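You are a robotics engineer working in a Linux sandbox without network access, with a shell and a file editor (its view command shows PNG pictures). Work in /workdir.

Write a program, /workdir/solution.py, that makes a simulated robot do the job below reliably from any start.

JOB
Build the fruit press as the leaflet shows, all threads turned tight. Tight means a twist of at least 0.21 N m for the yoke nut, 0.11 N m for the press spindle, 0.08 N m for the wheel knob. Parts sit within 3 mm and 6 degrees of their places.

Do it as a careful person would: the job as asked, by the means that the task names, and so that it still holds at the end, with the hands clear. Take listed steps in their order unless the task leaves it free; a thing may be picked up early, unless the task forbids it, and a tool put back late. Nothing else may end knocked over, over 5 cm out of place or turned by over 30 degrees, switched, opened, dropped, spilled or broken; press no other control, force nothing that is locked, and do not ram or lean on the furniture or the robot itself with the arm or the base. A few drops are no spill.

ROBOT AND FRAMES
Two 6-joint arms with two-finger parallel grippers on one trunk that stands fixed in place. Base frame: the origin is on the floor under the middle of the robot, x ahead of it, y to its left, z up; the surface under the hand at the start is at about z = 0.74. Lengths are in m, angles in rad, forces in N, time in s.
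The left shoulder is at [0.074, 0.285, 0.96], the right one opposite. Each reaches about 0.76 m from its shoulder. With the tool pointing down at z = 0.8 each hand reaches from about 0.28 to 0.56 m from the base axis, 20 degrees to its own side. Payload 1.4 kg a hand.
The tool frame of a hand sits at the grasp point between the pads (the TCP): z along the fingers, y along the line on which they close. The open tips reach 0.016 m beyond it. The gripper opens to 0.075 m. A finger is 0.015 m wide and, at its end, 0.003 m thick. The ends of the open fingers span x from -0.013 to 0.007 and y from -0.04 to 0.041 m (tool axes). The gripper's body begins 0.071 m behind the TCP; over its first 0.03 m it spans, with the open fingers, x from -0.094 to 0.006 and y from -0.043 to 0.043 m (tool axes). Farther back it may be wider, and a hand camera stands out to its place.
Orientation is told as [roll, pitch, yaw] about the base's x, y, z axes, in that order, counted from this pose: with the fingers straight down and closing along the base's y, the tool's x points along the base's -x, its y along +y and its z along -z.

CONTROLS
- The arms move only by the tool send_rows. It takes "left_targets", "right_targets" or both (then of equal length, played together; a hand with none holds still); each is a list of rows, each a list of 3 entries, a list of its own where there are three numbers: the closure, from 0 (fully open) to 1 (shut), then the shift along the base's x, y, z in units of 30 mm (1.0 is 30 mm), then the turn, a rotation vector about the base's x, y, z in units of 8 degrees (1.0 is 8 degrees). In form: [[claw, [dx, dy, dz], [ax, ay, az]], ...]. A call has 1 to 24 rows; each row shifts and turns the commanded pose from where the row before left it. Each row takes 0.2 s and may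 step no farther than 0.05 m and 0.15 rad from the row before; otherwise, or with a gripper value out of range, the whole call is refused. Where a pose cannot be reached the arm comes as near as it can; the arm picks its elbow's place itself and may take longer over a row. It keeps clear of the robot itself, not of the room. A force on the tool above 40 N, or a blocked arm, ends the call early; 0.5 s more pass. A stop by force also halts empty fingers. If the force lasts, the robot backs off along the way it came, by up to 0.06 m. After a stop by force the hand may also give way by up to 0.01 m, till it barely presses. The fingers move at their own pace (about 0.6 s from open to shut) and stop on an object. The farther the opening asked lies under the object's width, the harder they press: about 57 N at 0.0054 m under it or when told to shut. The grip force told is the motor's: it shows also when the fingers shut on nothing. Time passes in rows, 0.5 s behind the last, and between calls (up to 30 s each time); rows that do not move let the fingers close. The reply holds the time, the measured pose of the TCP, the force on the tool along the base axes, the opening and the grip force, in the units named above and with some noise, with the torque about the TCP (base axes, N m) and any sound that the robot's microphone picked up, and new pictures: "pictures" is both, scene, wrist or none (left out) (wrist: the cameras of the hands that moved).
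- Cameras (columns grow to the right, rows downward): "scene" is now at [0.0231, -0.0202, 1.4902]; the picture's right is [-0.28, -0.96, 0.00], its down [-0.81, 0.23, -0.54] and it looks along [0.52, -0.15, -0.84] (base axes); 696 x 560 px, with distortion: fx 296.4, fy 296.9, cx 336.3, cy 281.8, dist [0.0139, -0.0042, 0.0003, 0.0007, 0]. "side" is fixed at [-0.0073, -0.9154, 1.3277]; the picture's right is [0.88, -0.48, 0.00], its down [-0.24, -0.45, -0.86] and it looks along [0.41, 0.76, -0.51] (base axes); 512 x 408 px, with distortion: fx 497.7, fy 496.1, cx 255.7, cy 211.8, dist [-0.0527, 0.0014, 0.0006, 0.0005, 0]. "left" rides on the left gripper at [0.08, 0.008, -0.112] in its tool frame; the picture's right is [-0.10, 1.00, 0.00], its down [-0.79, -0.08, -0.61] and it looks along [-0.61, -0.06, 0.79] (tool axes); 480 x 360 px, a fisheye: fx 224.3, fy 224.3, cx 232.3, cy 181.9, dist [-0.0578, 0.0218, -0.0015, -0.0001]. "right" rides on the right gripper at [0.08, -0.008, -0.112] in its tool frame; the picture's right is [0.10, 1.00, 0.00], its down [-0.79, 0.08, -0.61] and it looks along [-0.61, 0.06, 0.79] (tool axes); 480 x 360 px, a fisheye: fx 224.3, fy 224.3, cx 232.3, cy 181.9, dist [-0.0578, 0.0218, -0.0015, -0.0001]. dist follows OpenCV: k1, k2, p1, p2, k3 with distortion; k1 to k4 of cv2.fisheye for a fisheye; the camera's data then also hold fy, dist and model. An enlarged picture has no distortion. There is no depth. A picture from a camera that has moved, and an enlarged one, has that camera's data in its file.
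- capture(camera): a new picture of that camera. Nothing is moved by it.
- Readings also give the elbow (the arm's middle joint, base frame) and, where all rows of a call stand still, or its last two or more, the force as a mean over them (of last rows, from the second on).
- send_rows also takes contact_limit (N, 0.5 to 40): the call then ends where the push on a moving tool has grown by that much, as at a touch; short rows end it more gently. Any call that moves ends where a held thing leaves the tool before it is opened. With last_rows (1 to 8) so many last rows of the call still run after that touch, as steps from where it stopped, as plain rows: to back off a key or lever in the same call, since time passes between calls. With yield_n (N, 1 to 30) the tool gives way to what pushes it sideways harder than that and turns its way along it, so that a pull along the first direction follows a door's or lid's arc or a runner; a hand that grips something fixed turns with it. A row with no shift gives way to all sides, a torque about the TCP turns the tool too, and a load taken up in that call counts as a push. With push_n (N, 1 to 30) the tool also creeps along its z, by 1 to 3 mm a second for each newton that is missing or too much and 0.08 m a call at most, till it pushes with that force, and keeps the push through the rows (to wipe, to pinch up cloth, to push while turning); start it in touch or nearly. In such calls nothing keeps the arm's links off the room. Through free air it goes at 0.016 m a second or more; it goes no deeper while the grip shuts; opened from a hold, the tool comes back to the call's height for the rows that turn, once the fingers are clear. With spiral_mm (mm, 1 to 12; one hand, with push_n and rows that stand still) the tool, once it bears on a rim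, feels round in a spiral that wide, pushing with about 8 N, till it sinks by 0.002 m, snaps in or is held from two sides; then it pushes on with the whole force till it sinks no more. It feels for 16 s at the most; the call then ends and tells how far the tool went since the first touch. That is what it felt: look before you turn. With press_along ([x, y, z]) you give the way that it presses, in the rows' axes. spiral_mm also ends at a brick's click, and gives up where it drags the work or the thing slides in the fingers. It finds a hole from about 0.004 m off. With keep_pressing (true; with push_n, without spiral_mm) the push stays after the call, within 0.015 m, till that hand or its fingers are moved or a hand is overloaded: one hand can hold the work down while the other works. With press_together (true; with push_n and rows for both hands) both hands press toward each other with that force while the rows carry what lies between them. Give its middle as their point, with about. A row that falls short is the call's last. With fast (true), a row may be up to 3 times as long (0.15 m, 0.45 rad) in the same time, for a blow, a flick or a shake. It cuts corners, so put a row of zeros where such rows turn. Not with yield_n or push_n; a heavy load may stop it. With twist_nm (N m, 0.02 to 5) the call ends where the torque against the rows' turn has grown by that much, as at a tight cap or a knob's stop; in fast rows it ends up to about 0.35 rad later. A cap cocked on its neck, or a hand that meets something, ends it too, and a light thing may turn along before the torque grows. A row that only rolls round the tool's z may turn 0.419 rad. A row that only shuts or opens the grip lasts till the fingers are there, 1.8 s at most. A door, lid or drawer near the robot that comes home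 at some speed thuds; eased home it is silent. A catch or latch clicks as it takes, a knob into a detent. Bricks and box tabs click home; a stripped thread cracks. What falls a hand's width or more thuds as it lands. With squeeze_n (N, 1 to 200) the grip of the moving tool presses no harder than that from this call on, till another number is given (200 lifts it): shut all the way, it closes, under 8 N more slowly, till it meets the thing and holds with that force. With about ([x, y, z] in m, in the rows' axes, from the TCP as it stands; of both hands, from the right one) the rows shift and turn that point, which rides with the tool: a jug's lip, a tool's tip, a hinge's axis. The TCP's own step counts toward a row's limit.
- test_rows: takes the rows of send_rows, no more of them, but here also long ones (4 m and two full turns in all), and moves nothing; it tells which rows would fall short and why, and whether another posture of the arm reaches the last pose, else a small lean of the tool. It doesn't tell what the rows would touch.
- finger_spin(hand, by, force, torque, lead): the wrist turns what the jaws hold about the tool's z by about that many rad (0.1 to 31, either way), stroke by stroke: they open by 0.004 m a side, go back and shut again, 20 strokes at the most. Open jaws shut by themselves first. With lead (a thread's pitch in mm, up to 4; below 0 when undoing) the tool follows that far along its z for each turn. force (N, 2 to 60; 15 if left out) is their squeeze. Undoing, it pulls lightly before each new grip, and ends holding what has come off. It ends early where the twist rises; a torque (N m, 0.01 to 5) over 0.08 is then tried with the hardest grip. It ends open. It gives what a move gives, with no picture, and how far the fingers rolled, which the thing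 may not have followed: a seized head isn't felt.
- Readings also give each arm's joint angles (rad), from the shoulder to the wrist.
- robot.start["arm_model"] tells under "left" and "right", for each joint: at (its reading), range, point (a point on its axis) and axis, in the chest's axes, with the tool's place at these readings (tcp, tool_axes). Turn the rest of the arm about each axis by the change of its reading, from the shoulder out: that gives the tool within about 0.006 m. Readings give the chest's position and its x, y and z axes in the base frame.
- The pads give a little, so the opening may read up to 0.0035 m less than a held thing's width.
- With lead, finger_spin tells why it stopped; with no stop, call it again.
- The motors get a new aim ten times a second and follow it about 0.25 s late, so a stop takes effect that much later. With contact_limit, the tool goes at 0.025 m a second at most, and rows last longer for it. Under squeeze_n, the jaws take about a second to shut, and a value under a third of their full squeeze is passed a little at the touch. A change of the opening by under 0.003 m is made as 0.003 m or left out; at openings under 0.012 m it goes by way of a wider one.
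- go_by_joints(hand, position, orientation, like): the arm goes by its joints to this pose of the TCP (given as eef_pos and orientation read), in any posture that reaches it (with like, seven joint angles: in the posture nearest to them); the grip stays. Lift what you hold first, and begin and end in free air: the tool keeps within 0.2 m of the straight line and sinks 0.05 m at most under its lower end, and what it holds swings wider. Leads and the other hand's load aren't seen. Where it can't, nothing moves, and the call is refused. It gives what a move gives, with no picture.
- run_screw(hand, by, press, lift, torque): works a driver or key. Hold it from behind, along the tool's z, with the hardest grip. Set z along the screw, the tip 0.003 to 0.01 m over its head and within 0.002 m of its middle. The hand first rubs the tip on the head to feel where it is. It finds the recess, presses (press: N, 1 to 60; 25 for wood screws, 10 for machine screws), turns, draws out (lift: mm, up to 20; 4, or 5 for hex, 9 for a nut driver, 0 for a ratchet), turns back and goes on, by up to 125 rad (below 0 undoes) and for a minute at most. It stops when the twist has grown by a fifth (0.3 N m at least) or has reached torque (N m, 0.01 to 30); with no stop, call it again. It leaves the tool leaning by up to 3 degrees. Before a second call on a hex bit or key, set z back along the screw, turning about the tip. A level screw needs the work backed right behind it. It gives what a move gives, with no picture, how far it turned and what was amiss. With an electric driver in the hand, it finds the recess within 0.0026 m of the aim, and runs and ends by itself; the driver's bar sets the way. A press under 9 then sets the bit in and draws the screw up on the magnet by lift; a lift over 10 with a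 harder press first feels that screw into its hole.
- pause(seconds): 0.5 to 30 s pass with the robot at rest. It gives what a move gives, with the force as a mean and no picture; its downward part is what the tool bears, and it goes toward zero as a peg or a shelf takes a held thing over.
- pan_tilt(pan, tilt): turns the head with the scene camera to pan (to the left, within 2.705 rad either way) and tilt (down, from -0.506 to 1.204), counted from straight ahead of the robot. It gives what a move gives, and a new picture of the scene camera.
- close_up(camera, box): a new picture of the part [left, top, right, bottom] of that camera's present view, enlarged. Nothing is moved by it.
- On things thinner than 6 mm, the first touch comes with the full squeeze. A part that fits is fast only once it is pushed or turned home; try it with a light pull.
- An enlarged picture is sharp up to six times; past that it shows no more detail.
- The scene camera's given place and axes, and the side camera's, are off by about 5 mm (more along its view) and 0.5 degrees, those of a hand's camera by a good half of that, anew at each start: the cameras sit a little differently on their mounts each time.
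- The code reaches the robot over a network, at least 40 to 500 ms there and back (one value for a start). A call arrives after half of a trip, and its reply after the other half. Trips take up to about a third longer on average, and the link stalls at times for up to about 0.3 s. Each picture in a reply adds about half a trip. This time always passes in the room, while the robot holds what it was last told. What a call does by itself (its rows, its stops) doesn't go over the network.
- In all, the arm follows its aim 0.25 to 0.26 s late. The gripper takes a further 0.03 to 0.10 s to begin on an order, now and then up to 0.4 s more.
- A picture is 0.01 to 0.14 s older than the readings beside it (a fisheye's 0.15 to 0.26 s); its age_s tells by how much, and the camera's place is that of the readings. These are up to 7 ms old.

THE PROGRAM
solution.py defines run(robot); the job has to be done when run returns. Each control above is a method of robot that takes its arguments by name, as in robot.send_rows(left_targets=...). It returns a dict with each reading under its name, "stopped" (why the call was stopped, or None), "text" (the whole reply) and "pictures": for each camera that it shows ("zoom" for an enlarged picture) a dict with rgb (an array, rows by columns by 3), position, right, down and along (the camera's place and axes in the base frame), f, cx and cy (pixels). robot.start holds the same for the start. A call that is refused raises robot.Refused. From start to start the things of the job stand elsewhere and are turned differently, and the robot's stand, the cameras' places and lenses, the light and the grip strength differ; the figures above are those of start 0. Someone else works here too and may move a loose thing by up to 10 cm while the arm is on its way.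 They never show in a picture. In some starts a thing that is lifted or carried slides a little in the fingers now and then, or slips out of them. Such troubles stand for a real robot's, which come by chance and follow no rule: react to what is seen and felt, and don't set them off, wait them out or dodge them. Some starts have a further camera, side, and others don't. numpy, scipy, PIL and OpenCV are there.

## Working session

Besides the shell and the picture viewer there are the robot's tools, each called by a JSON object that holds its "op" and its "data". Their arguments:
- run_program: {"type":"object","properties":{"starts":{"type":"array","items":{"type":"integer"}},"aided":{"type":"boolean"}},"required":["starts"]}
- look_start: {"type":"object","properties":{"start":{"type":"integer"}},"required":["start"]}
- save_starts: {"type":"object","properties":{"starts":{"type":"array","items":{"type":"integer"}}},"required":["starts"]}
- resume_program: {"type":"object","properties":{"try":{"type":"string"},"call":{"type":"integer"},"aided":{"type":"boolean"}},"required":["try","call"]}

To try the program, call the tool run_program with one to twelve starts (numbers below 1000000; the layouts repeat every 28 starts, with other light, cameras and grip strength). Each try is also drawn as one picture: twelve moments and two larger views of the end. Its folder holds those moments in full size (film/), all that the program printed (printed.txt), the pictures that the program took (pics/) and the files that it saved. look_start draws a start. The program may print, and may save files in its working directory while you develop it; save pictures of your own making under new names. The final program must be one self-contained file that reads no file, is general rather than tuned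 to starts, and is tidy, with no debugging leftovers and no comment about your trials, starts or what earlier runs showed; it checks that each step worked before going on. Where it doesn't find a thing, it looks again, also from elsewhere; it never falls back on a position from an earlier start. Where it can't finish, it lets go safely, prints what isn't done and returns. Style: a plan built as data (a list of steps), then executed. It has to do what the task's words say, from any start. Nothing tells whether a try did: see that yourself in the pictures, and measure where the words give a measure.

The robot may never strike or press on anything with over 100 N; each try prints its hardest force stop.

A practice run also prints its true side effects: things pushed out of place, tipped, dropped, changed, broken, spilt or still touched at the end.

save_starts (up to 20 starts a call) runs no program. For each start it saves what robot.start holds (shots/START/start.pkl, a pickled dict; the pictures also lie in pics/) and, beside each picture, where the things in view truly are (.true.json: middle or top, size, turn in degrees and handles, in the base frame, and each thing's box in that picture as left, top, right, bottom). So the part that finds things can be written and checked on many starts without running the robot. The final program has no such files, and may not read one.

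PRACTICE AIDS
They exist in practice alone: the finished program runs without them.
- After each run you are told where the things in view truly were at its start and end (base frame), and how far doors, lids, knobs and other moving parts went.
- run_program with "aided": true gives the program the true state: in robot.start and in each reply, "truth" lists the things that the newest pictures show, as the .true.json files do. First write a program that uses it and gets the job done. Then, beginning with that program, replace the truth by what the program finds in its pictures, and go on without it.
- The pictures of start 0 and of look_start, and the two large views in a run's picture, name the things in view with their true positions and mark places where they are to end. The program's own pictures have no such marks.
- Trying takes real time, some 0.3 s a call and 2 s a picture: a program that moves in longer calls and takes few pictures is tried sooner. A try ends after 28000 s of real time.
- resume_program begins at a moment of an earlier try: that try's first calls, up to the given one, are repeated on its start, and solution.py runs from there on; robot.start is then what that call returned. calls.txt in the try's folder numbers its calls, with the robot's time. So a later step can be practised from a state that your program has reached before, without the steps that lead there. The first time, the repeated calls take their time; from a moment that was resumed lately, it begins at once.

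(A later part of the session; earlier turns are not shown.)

```bash
cd /workdir && cat src/e_survey.py src/f_world.py src/g_head.py
```

```text
# ---------------------------------------------------------------- finding things in a wide picture

def ground_grid(step, z=TABLE_Z):
    """Points on the table's plane, as far as any arm reaches."""
    x, y = np.meshgrid(np.arange(0.08, 0.9, step), np.arange(-0.8, 0.8, step), indexing='ij')
    points = np.c_[x.ravel(), y.ravel(), np.full(x.size, z)]
    return points[np.min([norm(points[:, :2] - SHOULDER[hand][:2], axis=1) for hand in HANDS], 0) < 0.8]


def stitched(tiles):
    """One picture out of enlarged pictures from one place."""
    f = np.mean([tile['f'] for tile in tiles])
    boxes = np.array([(np.array([[0, 0], tile['rgb'].shape[1::-1]]) - [tile['cx'], tile['cy']]) * f / tile['f']
                      for tile in tiles])
    low = boxes[:, 0].min(0)
    size = tuple((boxes[:, 1].max(0) - low).astype(int).tolist())
    rgb = np.zeros((size[1], size[0], 3), np.uint8)
    for tile, box in zip(tiles, boxes):
        warp = np.c_[np.eye(2) * f / tile['f'], box[0] - low]
        cv2.warpAffine(tile['rgb'], warp, size, rgb, cv2.INTER_CUBIC, cv2.BORDER_TRANSPARENT)
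    return {**tiles[0], 'rgb': rgb, 'f': f, 'cx': -low[0], 'cy': -low[1]}


class Palette:
    """The colours of a picture, counted from that of the table, which is what most of the work area shows."""

    def __init__(self, view):
        self.view = view
        logs = np.log(cv2.GaussianBlur(view.rgb.astype(np.float32), (0, 0), 1.0) + 3)
        self.chroma, self.light = logs[..., [0, 2]] - logs[..., 1:2], logs[..., 1]
        pixels = view.project(ground_grid(0.008))
        columns, rows = pixels[view.inside(pixels)].round().astype(int).T
        lit = self.light[rows, columns] > np.percentile(self.light[rows, columns], 80) - 0.6
        chroma, light = self.chroma[rows, columns][lit], self.light[rows, columns][lit]
        blueness = chroma[:, 1] - chroma[:, 0]
        table = np.abs(blueness - np.percentile(blueness, 80)) < 0.07
        self.chroma -= np.median(chroma[table], 0)
        self.light -= np.median(light[table])

    def mask(self, names):
        masks = []
        for name in names:
            a, b, spread_a, spread_b = COLOURS[name]
            like = np.exp(-((self.chroma[..., 0] - a) / spread_a) ** 2 / 2 - ((self.chroma[..., 1] - b) / spread_b) ** 2 / 2)
            if name == 'black':
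                like *= self.light < cv2.blur(self.light, (61, 61)) - 0.3
            masks.append(like)
        return np.max(masks, 0)


def outline_from_above(shape, rest):
    """Edge points, points on the top, and points on the table around it, for a shape that lies in the pose rest."""
    edges = np.c_[apply(rest, shape.edges[:, :3]), shape.edges[:, 3:] @ rest[:3, :3].T]
    eye = apply(inv(rest), UP * 5)
    edges = edges[~shape.hides(shape.edges[:, :3], eye) & (np.abs(edges[:, 5]) < 0.7)]
    skin = apply(rest, shape.skin)
    low, high = skin.min(0)[:2] - 0.012, skin.max(0)[:2] + 0.012
    x, y = np.random.default_rng(0).uniform(low, high, (1500, 2)).T
    z = np.max([solid.heights(rest, x, y) for solid in shape.solids], 0)
    tops, beside = np.c_[x, y, z][z > 0], np.c_[x, y, 0 * x][z <= 0]
    return edges[np.linspace(0, len(edges) - 1, 70).astype(int)], tops[:40], beside[:25]


def candidates(view, mask, shape, rest, looks, places, count=4):
    """The likeliest poses of a shape on the table, by its colour's mask and by the picture's edges."""
    edges, tops, beside = outline_from_above(shape, rest)
    reach = norm(tops[:, :2], axis=1).max()
    pixels = view.project(places + UP * tops[:, 2].mean())
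    places, pixels = places[view.inside(pixels)], pixels[view.inside(pixels)]
    if not len(places):
        return []
    window = int(1.5 * reach * view.focal[0] / np.median(norm(places - view.pose[:3, 3], axis=1))) | 1
    standing_out = cv2.blur(mask, (window, window)) - 0.7 * cv2.blur(mask, (2 * window + 1, 2 * window + 1))
    places = places[np.argsort(-standing_out[pixels[:, 1].astype(int), pixels[:, 0].astype(int)])[:1500]]
    pixels, slopes = view.slopes(places)
    maps, mask = view.edge_maps(), np.pad(mask, 1)

    def cells(points):
        where = pixels[:, None] + points @ slopes.transpose(0, 2, 1) + 1.5
        return tuple(np.clip(where[..., k], 0, view.size[k] + 1).astype(int) for k in (1, 0))
    yaws = np.arange(0, 2 * np.pi / looks, min(0.25, 0.005 / reach)) if looks else [0.0]
    scores = []
    for turn in map(rz, yaws):
        along = edges[:, 3:] @ turn.T @ slopes.transpose(0, 2, 1)
        direction = np.round(np.arctan2(along[..., 0], -along[..., 1]) / (np.pi / 8)).astype(int) % 8
        scores.append(maps[(direction, *cells(edges[:, :3] @ turn.T))].mean(1)
                      + 0.5 * mask[cells(tops @ turn.T)].mean(1) - 0.3 * mask[cells(beside @ turn.T)].mean(1))
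    scores, found = np.array(scores), []
    for _ in range(count):
        turn, place = np.unravel_index(scores.argmax(), scores.shape)
        found.append(pose(places[place], rz(yaws[turn])) @ rest)
        scores[:, norm(places - places[place], axis=1) < 0.5 * reach] = -9
    return found


def colour_share(view, mask, shape, T, rest):
    """How much of the top of a shape at T has its colour."""
    pixels = view.project(apply(T @ inv(rest), outline_from_above(shape, rest)[1]))
    return mask[tuple(np.clip(pixels, 0, view.size - 1).round().astype(int).T[::-1])].mean()


# ---------------------------------------------------------------- what is where

def doubt(shift_mm, turn_deg):
    return np.r_[np.broadcast_to(shift_mm, 3) * MM, np.broadcast_to(turn_deg, 3) * DEG]


LEAST_DOUBT = doubt(0.25, 0.15)
ON_TABLE = doubt((2.5, 2.5, 0), (0, 0, 2))
SEATED = doubt((1.5, 1.5, 2), (2, 2, 2))
ROBOT_BODY = Shape([prism(rectangle(200, 840), 880, 920, place=at(60), show='')]
                   + [prism(60, 920, 1000, place=at(60, side), show='') for side in (-300, 300)])


@dataclass(eq=False)
class Thing:
    name: str
    kind: Kind
    support: 'Thing' = None     # what it rests on; None for the table
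    local: np.ndarray = None    # its pose there; None while it is held or not found
    doubt: np.ndarray = None    # how far that may be off
    match: float = 0.0          # how well it fitted the last picture
    seen: int = 0               # and with how many edge points

    @property
    def pose(self):
        return self.support.pose @ self.local if self.support else self.local

    @property
    def stack(self):
        """From what lies on the table up to the thing itself."""
        return (self.support.stack if self.support else []) + [self]

    @property
    def located(self):
        return all(thing.local is not None for thing in self.stack)

    @property
    def middle(self):
        return apply(self.pose, self.kind.shape.centre)

    def put(self, T, support, doubts):
        self.support, self.local, self.doubt = support, inv(support.pose) @ T if support else T, doubts.copy()

    def freedom(self, doubts=None):
        doubts = (self.doubt if doubts is None else doubts).copy()
        upright = tilt_of(self.pose) < 20 * DEG
        if upright and not self.kind.looks:
            doubts[5] = 0
        return Freedom(self.pose if upright else pose(self.middle), np.diag(doubts)[:, doubts > 0])


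class Terrain:
    """The height of whatever stands on and around the table, as seen from straight above."""
    CORNER, CELLS, UNIT = np.array([-0.2, -0.95]), (1200, 1800), 0.25 * MM

    def __init__(self, floor, placed):
        self.heights, self.widened = floor.copy(), {}
        for shape, T in placed:
            for solid in shape.solids:
                corners = (apply(T, solid.skin)[:, :2] - self.CORNER) / MM
                low = np.maximum(corners.min(0).astype(int) - 1, 0)
                high = np.minimum(corners.max(0).astype(int) + 3, self.CELLS)
                x, y = np.meshgrid(*(self.CORNER[k] + np.arange(low[k], high[k]) * MM for k in (0, 1)), indexing='ij')
                patch = self.heights[low[0]:high[0], low[1]:high[1]]
                patch[:] = np.maximum(patch, (solid.heights(T, x, y) - TABLE_Z) / self.UNIT)

    def above(self, points, margin):
        """How far the points lie above the highest thing within the margin (mm) around them."""
        cell = 1 if margin <= 8 else 3 if margin <= 20 else 6
        if margin not in self.widened:
            coarse = cv2.dilate(self.heights, np.ones((cell, cell)))[::cell, ::cell]
            across = 2 * int(round(margin / cell)) + 1
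            self.widened[margin] = cv2.dilate(coarse, cv2.getStructuringElement(cv2.MORPH_ELLIPSE, (across, across)))
        heights = self.widened[margin]
        index = np.clip((points[..., :2] - self.CORNER) / (cell * MM) + 0.5, 0, np.array(heights.shape) - 1).astype(int)
        return points[..., 2] - TABLE_Z - heights[index[..., 0], index[..., 1]] * self.UNIT

    def clear(self, points, margin, below=None):
        return self.above(points, margin).min() > (margin if below is None else below) * MM


class World:
    """The things of the job, and the room around them."""

    def __init__(self):
        self.base, self.rack, self.holder = Thing('press base', BASE), Thing('rack', RACK), Thing('holder', HOLDER)
        self.staves = [Thing(f'stave {k + 1}', STAVE, self.rack, slot, doubt((0.5, 2, 0), (0.5, 1, 1)))
                       for k, slot in enumerate(RACK_SLOTS)]
        self.spindle = Thing('spindle', SPINDLE, self.holder, at(z=HOLDER_FLOOR), doubt((0.7, 0.7, 0.5), (2, 2, 5)))
        self.sieve, self.hoop, self.block = Thing('sieve', SIEVE), Thing('hoop', HOOP), Thing('press block', BLOCK)
        self.cap, self.yoke, self.wheel = Thing('thrust cap', CAP), Thing('yoke', YOKE), Thing('hand wheel', WHEEL)
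        self.nuts, self.knob = [Thing('first nut', NUT), Thing('second nut', NUT)], Thing('knob', KNOB)
        self.things = [self.base, self.rack, self.sieve, self.hoop, self.block, self.yoke, self.holder, self.wheel,
                       self.cap, *self.nuts, self.knob, self.spindle, *self.staves]
        self.floor = np.zeros(Terrain.CELLS, np.int16)
        self.table = self.spare = None

    def located(self, but=()):
        return [thing for thing in self.things if thing.located and not set(thing.stack) & set(but)]

    def terrain(self, but=(), more=()):
        return Terrain(self.floor, [(thing.kind.shape, thing.pose) for thing in self.located(but)] + list(more))

    def covered(self, points, eye, but=()):
        """Which points the things hide from the eye."""
        hidden = np.zeros(len(points), bool)
        for thing in self.located(but):
            back = inv(thing.pose)
            hidden |= thing.kind.shape.hides(apply(back, points), apply(back, eye))
        return hidden

    def read_room(self, view):
        """Finds the table; what stands behind its last visible part counts as a wall."""
        cell = 5
        x, y = np.meshgrid(*(Terrain.CORNER[k] + np.arange(2, Terrain.CELLS[k], cell) * MM for k in (0, 1)),
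                           indexing='ij')
        points, eye = np.c_[x.ravel(), y.ravel(), np.full(x.size, TABLE_Z + MM)], view.pose[:3, 3]
        pixels, palette = view.project(points), Palette(view)
        shows = ((palette.mask(['table']) > 0.25) & (palette.light > -0.9)).astype(np.uint8)
        columns, rows = np.clip(pixels, 0, view.size - 1).round().astype(int).T
        bare = cv2.morphologyEx(shows, cv2.MORPH_OPEN, np.ones((3, 3)))[rows, columns] & view.inside(pixels)
        covered = cv2.dilate(self.covered(points, eye).reshape(x.shape).astype(np.uint8), np.ones((5, 5)))
        labels = cv2.connectedComponents(cv2.morphologyEx(bare.reshape(x.shape) | covered, cv2.MORPH_OPEN,
                                                          np.ones((5, 5))), connectivity=4)[1].ravel()
        table = labels == np.bincount(labels[labels > 0]).argmax()
        away = norm(points[:, :2] - eye[:2], axis=1)
        sector = np.degrees(np.arctan2(points[:, 1] - eye[1], points[:, 0] - eye[0])).round().astype(int) % 360
        farthest = np.zeros(360)
        np.maximum.at(farthest, sector[table], away[table])
        beyond = (away > farthest[sector] + 0.005) & (farthest[sector] > 0)
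        walls = np.kron(beyond.reshape(x.shape), np.ones((cell, cell))) * 0.6 / Terrain.UNIT
        self.floor = Terrain(walls.astype(np.int16), [(ROBOT_BODY, np.eye(4))]).heights
        self.table = points[table] - UP * MM
        if self.located():
            planes = ConvexHull(np.vstack([apply(thing.pose, thing.kind.shape.skin[::5])[:, :2]
                                           for thing in self.located()])).equations
            table &= (points[:, :2] @ planes[:, :2].T + planes[:, 2]).max(1) < 0.015
            self.spare = cv2.distanceTransform(table.reshape(x.shape).astype(np.uint8), cv2.DIST_L2, 5) * cell * MM

    def room_around(self, points):
        """How much safe table there is around the points."""
        index = np.clip((points[..., :2] - Terrain.CORNER) / (5 * MM), 0, np.array(self.spare.shape) - 1).astype(int)
        return self.spare[index[..., 0], index[..., 1]]

    def in_view(self, view, but=()):
        def shows(thing):
            toward = thing.middle - view.pose[:3, 3]
            return (toward @ view.pose[:3, 2] > -thing.kind.shape.radius
                    and view.inside(view.project(apply(thing.pose, thing.kind.shape.skin[::7]))).any())
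        return [thing for thing in self.located(but) if shows(thing)]

    def screens(self, view, but=()):
        return [Item(thing.kind.shape, thing.pose) for thing in self.in_view(view, but)] + [Item(ROBOT_BODY, np.eye(4))]

    def fit(self, view, camera, screens=()):
        """Fits the camera and the things in view to a picture, and takes over what fitted well."""
        things, screens = self.in_view(view), [*screens, Item(ROBOT_BODY, np.eye(4))]
        for thing in self.things:
            thing.seen, thing.match = 0, 0.0
        if not things:
            return None
        rough = Fit(view, [Item(thing.kind.shape, thing.pose) for thing in things], camera, screens).search()
        free = {below: below.freedom() for thing in things for below in thing.stack}
        items = {thing: Item(thing.kind.shape, thing.pose, tuple(free[below] for below in thing.stack))
                 for thing in things}
        fit = Fit(view, list(items.values()), camera, screens)
        fit.amounts[fit.columns[camera]] = rough.amounts
        fit.refine((6, 3.5, 2))
        moves = {}
        for thing, item in items.items():
            thing.seen, thing.match = item.seen, item.match
            if item.seen >= 12 and item.match > 0.4:
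                moves[thing] = inv(thing.pose) @ fit.moved(free[thing]) @ thing.pose
        for thing, move in moves.items():
            left = np.sqrt(free[thing].spread ** 2 @ np.diag(fit.covariance)[fit.columns[free[thing]]])
            thing.local = thing.local @ move
            thing.doubt = np.where(left > 0, np.maximum(left, np.minimum(LEAST_DOUBT, thing.doubt)), thing.doubt)
        return fit

    def group(self, thing):
        """The shape and the colours of a thing with all that rests on it."""
        def relative(other):
            return np.eye(4) if other is thing else relative(other.support) @ other.local
        members = [other for other in self.things if thing in other.stack
                   and all(link.local is not None for link in other.stack[len(thing.stack):])]
        if len(members) == 1:
            return thing.kind.shape, thing.kind.colours, thing.kind.looks
        return (Shape([solid.moved(relative(other)) for other in members for solid in other.kind.shape.solids]),
                {colour for other in members for colour in other.kind.colours}, 1)

    def best_turn(self, view, shape, T, turns, screens, doubts):
        """Fits a shape at T with each of the turns about its z; gives the best item, with its fitted pose."""
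        items = []
        for turn in turns:
            start = T @ at(R=rz(turn))
            item = Item(shape, start, (Freedom(pose(T[:3, 3]), np.diag(doubts)[:, doubts > 0]),))
            item.pose = Fit(view, [item], None, screens).refine((6, 4, 2.5)).pose_of(item)
            items.append(item)
        return max(items, key=lambda item: item.match)

    def find(self, thing, view, palette, screens=(), fallen=False):
        """Looks for a thing all over the table in a picture; true where it is found."""
        shape, colours, looks = self.group(thing)
        mask, screens = palette.mask(colours), self.screens(view, [thing]) + list(screens)
        places = ground_grid(0.004)
        places = places[self.terrain([thing]).above(places, 2) > -MM]
        doubts, best = doubt((3, 3, 0), (0, 0, 4)), (0.0, None, None)
        for rest in (np.eye(4), *(thing.kind.rests if fallen else ())):
            upright = rest[2, 2] > 0.99
            for T in candidates(view, mask, shape, rest, looks if upright else 1, places):
                item = self.best_turn(view, shape, T, [0], screens, doubts)
                share = colour_share(view, mask, shape, item.pose, rest)
                whole = Fit(view, [Item(shape, item.pose)]).count()
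                if item.seen > 0.4 * whole and share > 0.4 and item.match + 0.5 * share > best[0]:
                    best = (item.match + 0.5 * share, item, upright)
        _, item, upright = best
        if item and upright and thing.kind.twins > 1:
            turns = np.arange(thing.kind.twins) * 2 * np.pi / thing.kind.twins / max(looks, 1)
            item = self.best_turn(view, shape, item.pose, turns, screens, doubts)
        if item is None or item.match < (0.4 if shape.radius > 0.04 else 0.55):
            return False
        thing.put(item.pose, None, ON_TABLE)
        return True


# ---------------------------------------------------------------- the head camera

class Head:
    """Surveys the table. The arms have to be out of the way."""
    TILE = np.array([232, 187])      # px of the whole picture that one enlarged picture covers

    def __init__(self, robot, world):
        self.robot, self.world = robot, world
        self.error, self.doubt = np.eye(4), doubt(5, 0.5)

    def _view(self, picture):
        view = View(picture)
        view.pose = view.pose @ self.error
        return view

    def whole(self):
        return self._view(self.robot.capture(camera='scene')['pictures']['scene'])

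    def enlarged(self, whole, points):
        """An enlarged picture that holds all these points."""
        pixels = whole.project(points)
        low, high = np.maximum(pixels.min(0) - 8, 0), np.minimum(pixels.max(0) + 8, whole.size)
        counts = np.ceil((high - low) / (self.TILE - 4)).astype(int)
        first = np.clip((low + high - counts * (self.TILE - 4)) / 2, 0, None)
        corners = [np.minimum(first + np.array(index) * (self.TILE - 4), whole.size - self.TILE)
                   for index in np.ndindex(*counts)]
        return self._view(stitched([self.robot.close_up(camera='scene', box=np.r_[corner, corner + self.TILE].tolist())
                                    ['pictures']['zoom'] for corner in corners]))

    def align(self, view):
        """Fits the camera and the known things to a picture."""
        camera = Freedom(view.pose, np.diag(self.doubt))
        fit = self.world.fit(view, camera)
        if fit and fit.score > 0:
            aligned = fit.moved(camera) @ view.pose
            self.error, view.pose, self.doubt = self.error @ inv(view.pose) @ aligned, aligned, doubt(2, 0.2)

    def survey(self):
        """Looks all over the table, for every thing that lies on it."""
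        world, whole = self.world, self.whole()
        world.read_room(whole)
        near = np.min([norm(world.table[:, :2] - SHOULDER[hand][:2], axis=1) for hand in HANDS], 0) < 0.76
        view = self.enlarged(whole, world.table[near & (np.abs(world.table[:, 1]) < 0.7)])
        palette = Palette(view)
        for thing in world.things:
            if thing.support is None:
                world.find(thing, view, palette)
        for thing in world.located():
            if thing.support is None:
                thing.doubt = doubt((8, 8, 0), (0, 0, 2))
        self.align(view)
        whole.pose = view.pose
        world.read_room(whole)
```

```bash
cd /workdir && cat solution.py dev/lib.py dev/kin.py dev/cam.py dev/s2.py
```

```text
import sys,pickle
sys.path.insert(0,'/workdir/dev')
import kin
exec(open('/workdir/dev/lib.py').read())
def run(robot):
    D=kin.Dev(robot)
    for c in (0,0.6):
        D.r=robot.send_rows(left_targets=[[c,[0,0,0],[0,0,0]]],right_targets=[[c,[0,0,0],[0,0,0]]])
        for h in HANDS: D.pic(h,[160,130,320,250])
    T={'left':kin.fk('left',np.array([-0.35,-0.3,0.97,1.37,0,0])),'right':kin.fk('right',np.array([0,-0.3,0.97,1.37,0,0]))}
    rw={h:kin.jrows(h,D.cmd[h],T[h],0) for h in T}; n=max(len(r) for r in rw.values())
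    for h in rw: rw[h]=rw[h]+[[0,[0,0,0],[0,0,0]]]*(n-len(rw[h]))
    robot.send_rows(**{h+'_targets':rw[h] for h in rw})
    pickle.dump((D.log,{k:v for k,v in robot.start.items()}),open('log.pkl','wb'))
    w=World(); H=Head(robot,w); H.survey()
    print([t.name for t in w.things if not t.located])
import sys,glob,json,pickle,time,os
for _f in sorted(glob.glob('/workdir/src/*.py')): exec(compile(open(_f).read(),_f,'exec'))
np.set_printoptions(precision=4,suppress=True,linewidth=170)
U=np.r_[[1000]*3,[57.3]*3]
def loadpic(path):
    if path.endswith('.png'): path=path[:-4]
    p=json.load(open(path+'.json')); p['rgb']=cv2.imread(path+'.png')[...,::-1].copy(); return p
def draw(F,k=2,gamma=0.7,im=None):
    if im is None: im=cv2.resize((255*(F.view.rgb[...,::-1]/255.)**gamma).astype('uint8'),None,fx=k,fy=k,interpolation=cv2.INTER_CUBIC)
    if len(getattr(F,'owner',[])):
        px=F.view.project(F._points()[0]); hits=F.hits if len(getattr(F,'hits',[]))==len(px) else np.zeros(len(px))
        for u,h in zip(px,hits):
            cv2.circle(im,tuple(int(v) for v in ((u+.5)*k-.5)*16),12,(0,255,0) if h>.5 else (0,0,255),-1,cv2.LINE_AA,4)
    return im
def truth(s): 
    out={}
    for f in glob.glob(f'/workdir/shots/{s}/pics/*.true.json'):
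        t=json.load(open(f)); 
        for x in (t if isinstance(t,list) else t['things']): out[x['name'],tuple(x['centre'])]=x
    return list(out.values())
import numpy as np, cv2
from scipy.spatial.transform import Rotation
np.set_printoptions(precision=4,suppress=True,linewidth=170)
def rx(a): c,s=np.cos(a),np.sin(a); return np.array([[1,0,0],[0,c,-s],[0,s,c]])
def ry(a): c,s=np.cos(a),np.sin(a); return np.array([[c,0,s],[0,1,0],[-s,0,c]])
def rz(a): c,s=np.cos(a),np.sin(a); return np.array([[c,-s,0],[s,c,0],[0,0,1]])
def rexp(v): return cv2.Rodrigues(np.asarray(v,float))[0]
def rlog(R): return Rotation.from_matrix(R).as_rotvec()
def pose(p=(0,0,0),R=None):
    T=np.eye(4); T[:3,3]=p
    if R is not None: T[:3,:3]=R
    return T
inv=np.linalg.inv
def wrap(a,period=2*np.pi): return (a+period/2)%period-period/2
SH={'left':np.array([0.06,0.3,0.96]),'right':np.array([0.06,-0.3,0.96])}
WR=np.array([0.044,0,0.1663])
def myq(h,q):
    s=1 if h=='left' else -1
    return np.array([-s*q[0],q[1],q[3],q[4],s*(q[5]-np.pi/2),s*q[6]])
LO=np.array([-2.58,-1.5359,0.0349,-1.5359,-1.5359,-2.0595]); HI=np.array([2.58,2.0595,3.0543,1.5359,1.5359,2.0595])
def fk(h,q):
    A=rz(q[0]); P=q[1]+q[2]+q[3]-np.pi
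    w=np.array([0.02,0,0])+ry(q[1])@[0,0,0.264]+ry(q[1]+q[2]-np.pi/2)@[0.245,0,0.06]+ry(P)@[0,0,-0.074]
    O=A@ry(P)@rx(q[4])@rz(q[5])
    return pose(SH[h]+A@w-O@WR,O)
def ik(h,T):
    O=T[:3,:3]; w=T[:3,3]+O@WR-SH[h]
    a=np.arctan2(w[1],w[0]); M=rz(-a)@O
    P=np.arctan2(M[0,2],M[2,2]); s=-np.arcsin(M[1,2]); r=np.arctan2(M[1,0],M[1,1])
    x=np.hypot(w[0],w[1])-0.02+0.074*np.sin(P); z=w[2]+0.074*np.cos(P)
    L1,L2,b=0.264,np.hypot(0.245,0.06),np.arctan2(0.245,0.06)
    c=(x*x+z*z-L1*L1-L2*L2)/(2*L1*L2)
    if abs(c)>1: return None
    e=np.arccos(c); p1=np.arctan2(x,z)-np.arctan2(L2*np.sin(e),L1+L2*c); p2=e-b+np.pi/2
    return np.array([a,p1,p2,P+np.pi-p1-p2,s,r])
def margin(h,T):
    q=ik(h,T)
    if q is None: return -1
    return min((q-LO).min(),(HI-q).min())
def read(r,h):
    o=r[h+'_orientation']; return pose(r[h+'_eef_pos'],rz(o[2])@ry(o[1])@rx(o[0]))
def rows(T0,T1,claw,step=0.04,turn=0.13):
    d=T1[:3,3]-T0[:3,3]; w=rlog(T1[:3,:3]@T0[:3,:3].T)
    n=int(max(1,np.ceil(np.linalg.norm(d)/step),np.ceil(np.linalg.norm(w)/turn)))
    return [[claw,(d/n/0.03).tolist(),(w/n/np.radians(8)).tolist()]]*n
def jrows(h,T0,T1,claw):
    q0,q1=ik(h,T0),ik(h,T1)
    n=1
    while True:
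        Ts=[fk(h,q0+(q1-q0)*k/n) for k in range(n+1)]
        out=sum([rows(a,b,claw,0.048,0.145) for a,b in zip(Ts,Ts[1:])],[])
        if len(out)==n: return out
        n+=1
class Dev:
    def __init__(s,robot):
        s.robot=robot; s.r=robot.start; s.cmd={h:read(s.r,h) for h in SH}; s.claw={h:0 for h in SH}; s.log=[]; s.n=0
    def send(s,h,rw,**k):
        for i in range(0,len(rw),24):
            s.r=s.robot.send_rows(**{h+'_targets':rw[i:i+24]},**k); s.n+=1
            if s.r['stopped']: print('STOP',s.r['stopped']); break
        extra=[l for l in s.r['text'].split('\n') if not l.startswith(('left_','right_','time','chest','head')) and 'joints allow' not in l]
        if extra: print('   TEXT',extra)
        return s.r
    def go(s,h,T,joint=True,step=0.04,**k):
        m=margin(h,T)
        if m<0: print('unreachable',h,T[:3,3],ik(h,T)); return None
        s.send(h,jrows(h,s.cmd[h],T,s.claw[h]) if joint else rows(s.cmd[h],T,s.claw[h],step),**k); s.cmd[h]=T.copy()
        if s.r['stopped']: s.cmd[h]=read(s.r,h)
        return s.r
    def grip(s,h,c,**k):
        s.claw[h]=c; return s.send(h,[[c,[0,0,0],[0,0,0]]],**k)
    def show(s,h,tag=''):
        r=s.r; T=read(r,h); C=s.cmd[h]
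        print(tag,s.n,r['time'],h,T[:3,3],'lag',((T[:3,3]-C[:3,3])*1000).round(1),np.degrees(rlog(T[:3,:3]@C[:3,:3].T)).round(1),'F',r[h+'_force'],'M',r[h+'_moment'],'w',r[h+'_width'],r[h+'_grip_force'])
    def pic(s,cam,box=None,tag=''):
        p=s.robot.close_up(camera=cam,box=[float(b) for b in box])['pictures']['zoom'] if box is not None else s.robot.capture(camera=cam)['pictures'][cam]
        s.n+=1
        s.log.append(dict(n=s.n,cam=cam,tag=tag,pic=p,r={k:v for k,v in s.r.items() if k not in('pictures','text','arm_model')},cmd={h:s.cmd[h].copy() for h in SH}))
        return p
    def save(s):
        import pickle; pickle.dump(s.log,open('log.pkl','wb'))
from kin import *
import json
class Cam:
    def __init__(s,p,T=None):
        s.rgb=p.get('rgb'); s.f=p['f']; s.fy=p.get('fy',p['f']); s.c=np.array([p['cx'],p['cy']]); s.model=p.get('model'); s.dist=np.array(p.get('dist',[0]*5),float)
        R=np.c_[p['right'],p['down'],p['along']]; u,_,v=np.linalg.svd(R)
        s.T=pose(p['position'],u@v) if T is None else T
    def px(s,X):
        x=X[...,:2]/X[...,2:]
        if s.model=='fisheye':
            r=np.linalg.norm(X[...,:2],axis=-1,keepdims=True)+1e-12; t=np.arctan2(r,X[...,2:]); k=s.dist; t2=t*t
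            x=X[...,:2]/r*t*(1+t2*(k[0]+t2*(k[1]+t2*(k[2]+t2*k[3]))))
        elif s.model=='radial':
            k=s.dist; r2=(x*x).sum(-1,keepdims=True); a,b=x[...,:1],x[...,1:]
            x=x*(1+k[0]*r2+k[1]*r2*r2)+np.concatenate([2*k[2]*a*b+k[3]*(r2+2*a*a),k[2]*(r2+2*b*b)+2*k[3]*a*b],-1)
        return x*[s.f,s.fy]+s.c
    def project(s,P): return s.px((np.asarray(P,float)-s.T[:3,3])@s.T[:3,:3])
    def ray(s,uv):
        x=(np.asarray(uv,float)-s.c)/[s.f,s.fy]
        if s.model=='fisheye':
            r=np.linalg.norm(x,axis=-1,keepdims=True)+1e-12; t=r.copy(); k=s.dist
            for _ in range(8): t2=t*t; t=r/(1+t2*(k[0]+t2*(k[1]+t2*(k[2]+t2*k[3]))))
            d=np.concatenate([x/r*np.sin(t),np.cos(t)],-1)
        else:
            y=x.copy()
            if s.model=='radial':
                for _ in range(5): y=y+x-(s.px(np.concatenate([y,np.ones_like(y[...,:1])],-1))-s.c)/[s.f,s.fy]
            d=np.concatenate([y,np.ones_like(y[...,:1])],-1); d/=np.linalg.norm(d,axis=-1,keepdims=True)
        return d@s.T[:3,:3].T
    def hit(s,uv,z):
        d=s.ray(uv); return s.T[:3,3]+d*((z-s.T[2,3])/d[...,2:])
def load(path):
    p=json.load(open(path+'.json')); p['rgb']=cv2.imread(path+'.png')[...,::-1].copy(); return Cam(p)
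MOUNT={'left':pose([-0.08,0.008,0.1115],np.array([[0.0973,0.787,0.6092],[0.9953,-0.0772,-0.0592],[0.0006,0.612,-0.7908]])),
       'right':pose([-0.08,-0.008,0.1112],np.array([[-0.0965,0.7871,0.6093],[0.9953,0.0759,0.0596],[0.0006,0.6121,-0.7908]]))}
for _h in MOUNT:
    u,_,v=np.linalg.svd(MOUNT[_h][:3,:3]); MOUNT[_h][:3,:3]=u@v
FISH=dict(f=224.3,fy=224.3,cx=232.3,cy=181.9,dist=[-0.0578,0.0218,-0.0015,-0.0001],model='fisheye',right=[1,0,0],down=[0,1,0],along=[0,0,1],position=[0,0,0])
def viewpose(h,target,dist,tilt=0,yaw=0,ang=17):
    target=np.array(target,float); d=target-SH[h]; az=np.arctan2(d[1],d[0])
    O=rz(az)@ry(-np.radians(tilt))@rz(np.radians(yaw)); a=np.radians(ang)
    return pose(target-O@(MOUNT[h][:3,3]+dist*np.array([np.sin(a),0,-np.cos(a)])),O)
def boxat(uv,zoom,W=480,H=360):
    w,h=W/zoom,H/zoom; x=np.clip(uv[0]-w/2,0,W-w); y=np.clip(uv[1]-h/2,0,H-h); return [x,y,x+w,y+h]
def handbox(D,h,target,zoom):
    return boxat(Cam(FISH,read(D.r,h)@MOUNT[h]).project(target),zoom)
from lib import *
class Fake:
    def __init__(s,d):
        s.full=loadpic(sorted(glob.glob(d+'/pics/*_scene.png'))[-1]); s.z=[p for p in map(loadpic,sorted(glob.glob(d+'/pics/*zoom.png'))) if p['position'][2]>1.4]; s.i=0; s.boxes=[]
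    def capture(s,camera): return {'pictures':{'scene':s.full}}
def survey(d):
    R=Fake(d); w=World(); H=Head(R,w)
    def enl(whole,points): px=whole.project(points); R.boxes=[px.min(0).round(),px.max(0).round()]; H.v=H._view(stitched(R.z)); return H.v
    H.enlarged=enl; fits=[]; f0=w.fit; w.fit=lambda *a,**k:(fits.append(f0(*a,**k)),fits[-1])[1]
    H.survey(); return w,H,fits[-1],R
def topmap(w,k=2):
    T=w.terrain(); im=cv2.applyColorMap(np.clip(np.sqrt(T.heights/800.)*255,0,255).astype('uint8'),cv2.COLORMAP_JET)
    im[(np.kron(w.spare>0,np.ones((5,5)))>0)&(T.heights==0)]=(200,200,200)
    return im[::-1,::-1][::k,::k].copy()
if __name__=='__main__':
  for d in sys.argv[1:]:
    t0=time.time(); w,H,F,R=survey('../runs/'+d); s=int(d.split('start')[1]); errs=[]
    names={'press base':w.base,'sieve base':w.sieve,'top hoop':w.hoop,'press block':w.block,'thrust cap':w.cap,'press yoke':w.yoke}
    for t in truth(s%28):
        th=names.get(t['name'])
        if th and th.located: errs.append(np.round((th.middle[:2]-t['centre'][:2])*1000).astype(int).tolist())
    print(d,round(time.time()-t0,1),'missing',[t.name for t in w.things if not t.located],'match',' '.join(f'{t.match*100:.0f}' for t in w.things),'yaw',round(np.degrees(yaw_of(w.base.pose))),'err',np.mean(errs,0).round(),np.abs(errs-np.mean(errs,0)).max().round(),R.boxes)
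    cv2.imwrite(f'../v/s{s}.png',draw(F,1)); cv2.imwrite(f'../v/m{s}.png',topmap(w,3))
    pickle.dump(({t.name:(t.local,t.doubt) for t in w.things},w.floor,w.spare),open(f'/tmp/world{s}.pkl','wb'))
```

```bash
cd /workdir && ls start0 start0/pics pics v | head -150; ls runs/00[2-9]_start0/pics | head -120
```

```text
pics:

start0:
pics

start0/pics:
000_left.json
000_left.png
000_right.json
000_right.png
000_scene.json
000_scene.png
000_side.json
000_side.png

v:
a.png
b.png
m0.png
m1.png
m10.png
m11.png
m2.png
m3.png
m4.png
m5.png
m6.png
m7.png
m8.png
m9.png
s0.png
s1.png
s10.png
s11.png
s2.png
s3.png
s4.png
s5.png
s6.png
s7.png
s8.png
s9.png
runs/002_start0/pics:
000_left.json
000_left.png
000_right.json
000_right.png
000_scene.json
000_scene.png
000_side.json
000_side.png
001_zoom.json
001_zoom.png
002_zoom.json
002_zoom.png
003_zoom.json
003_zoom.png
004_zoom.json
004_zoom.png
005_zoom.json
005_zoom.png
006_zoom.json
006_zoom.png

runs/003_start0/pics:
000_left.json
000_left.png
000_right.json
000_right.png
000_scene.json
000_scene.png
000_side.json
000_side.png
054_left.json
054_left.png
054_right.json
054_right.png
054_scene.json
054_scene.png
055_zoom.json
055_zoom.png
056_zoom.json
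056_zoom.png
057_zoom.json
057_zoom.png
058_zoom.json
058_zoom.png
059_zoom.json
059_zoom.png
060_zoom.json
060_zoom.png
061_zoom.json
061_zoom.png

runs/004_start0/pics:
000_left.json
000_left.png
000_right.json
000_right.png
000_scene.json
000_scene.png
000_side.json
000_side.png
003_right.json
003_right.png
004_zoom.json
004_zoom.png
007_right.json
007_right.png
008_zoom.json
008_zoom.png
011_right.json
011_right.png
012_zoom.json
012_zoom.png
014_right.json
014_right.png
015_zoom.json
015_zoom.png
019_right.json
019_right.png
020_zoom.json
020_zoom.png
022_zoom.json
022_zoom.png
025_zoom.json
025_zoom.png
028_right.json
028_right.png
029_zoom.json
029_zoom.png
032_right.json
032_right.png
033_zoom.json
033_zoom.png
035_right.json
035_right.png
036_zoom.json
036_zoom.png
039_zoom.json
039_zoom.png
043_left.json
043_left.png
044_zoom.json
044_zoom.png
045_zoom.json
045_zoom.png
047_zoom.json
047_zoom.png
048_zoom.json
048_zoom.png
051_left.json
051_left.png
052_zoom.json
052_zoom.png

runs/005_start0/pics:
000_left.json
000_left.png
000_right.json
000_right.png
000_scene.json
```

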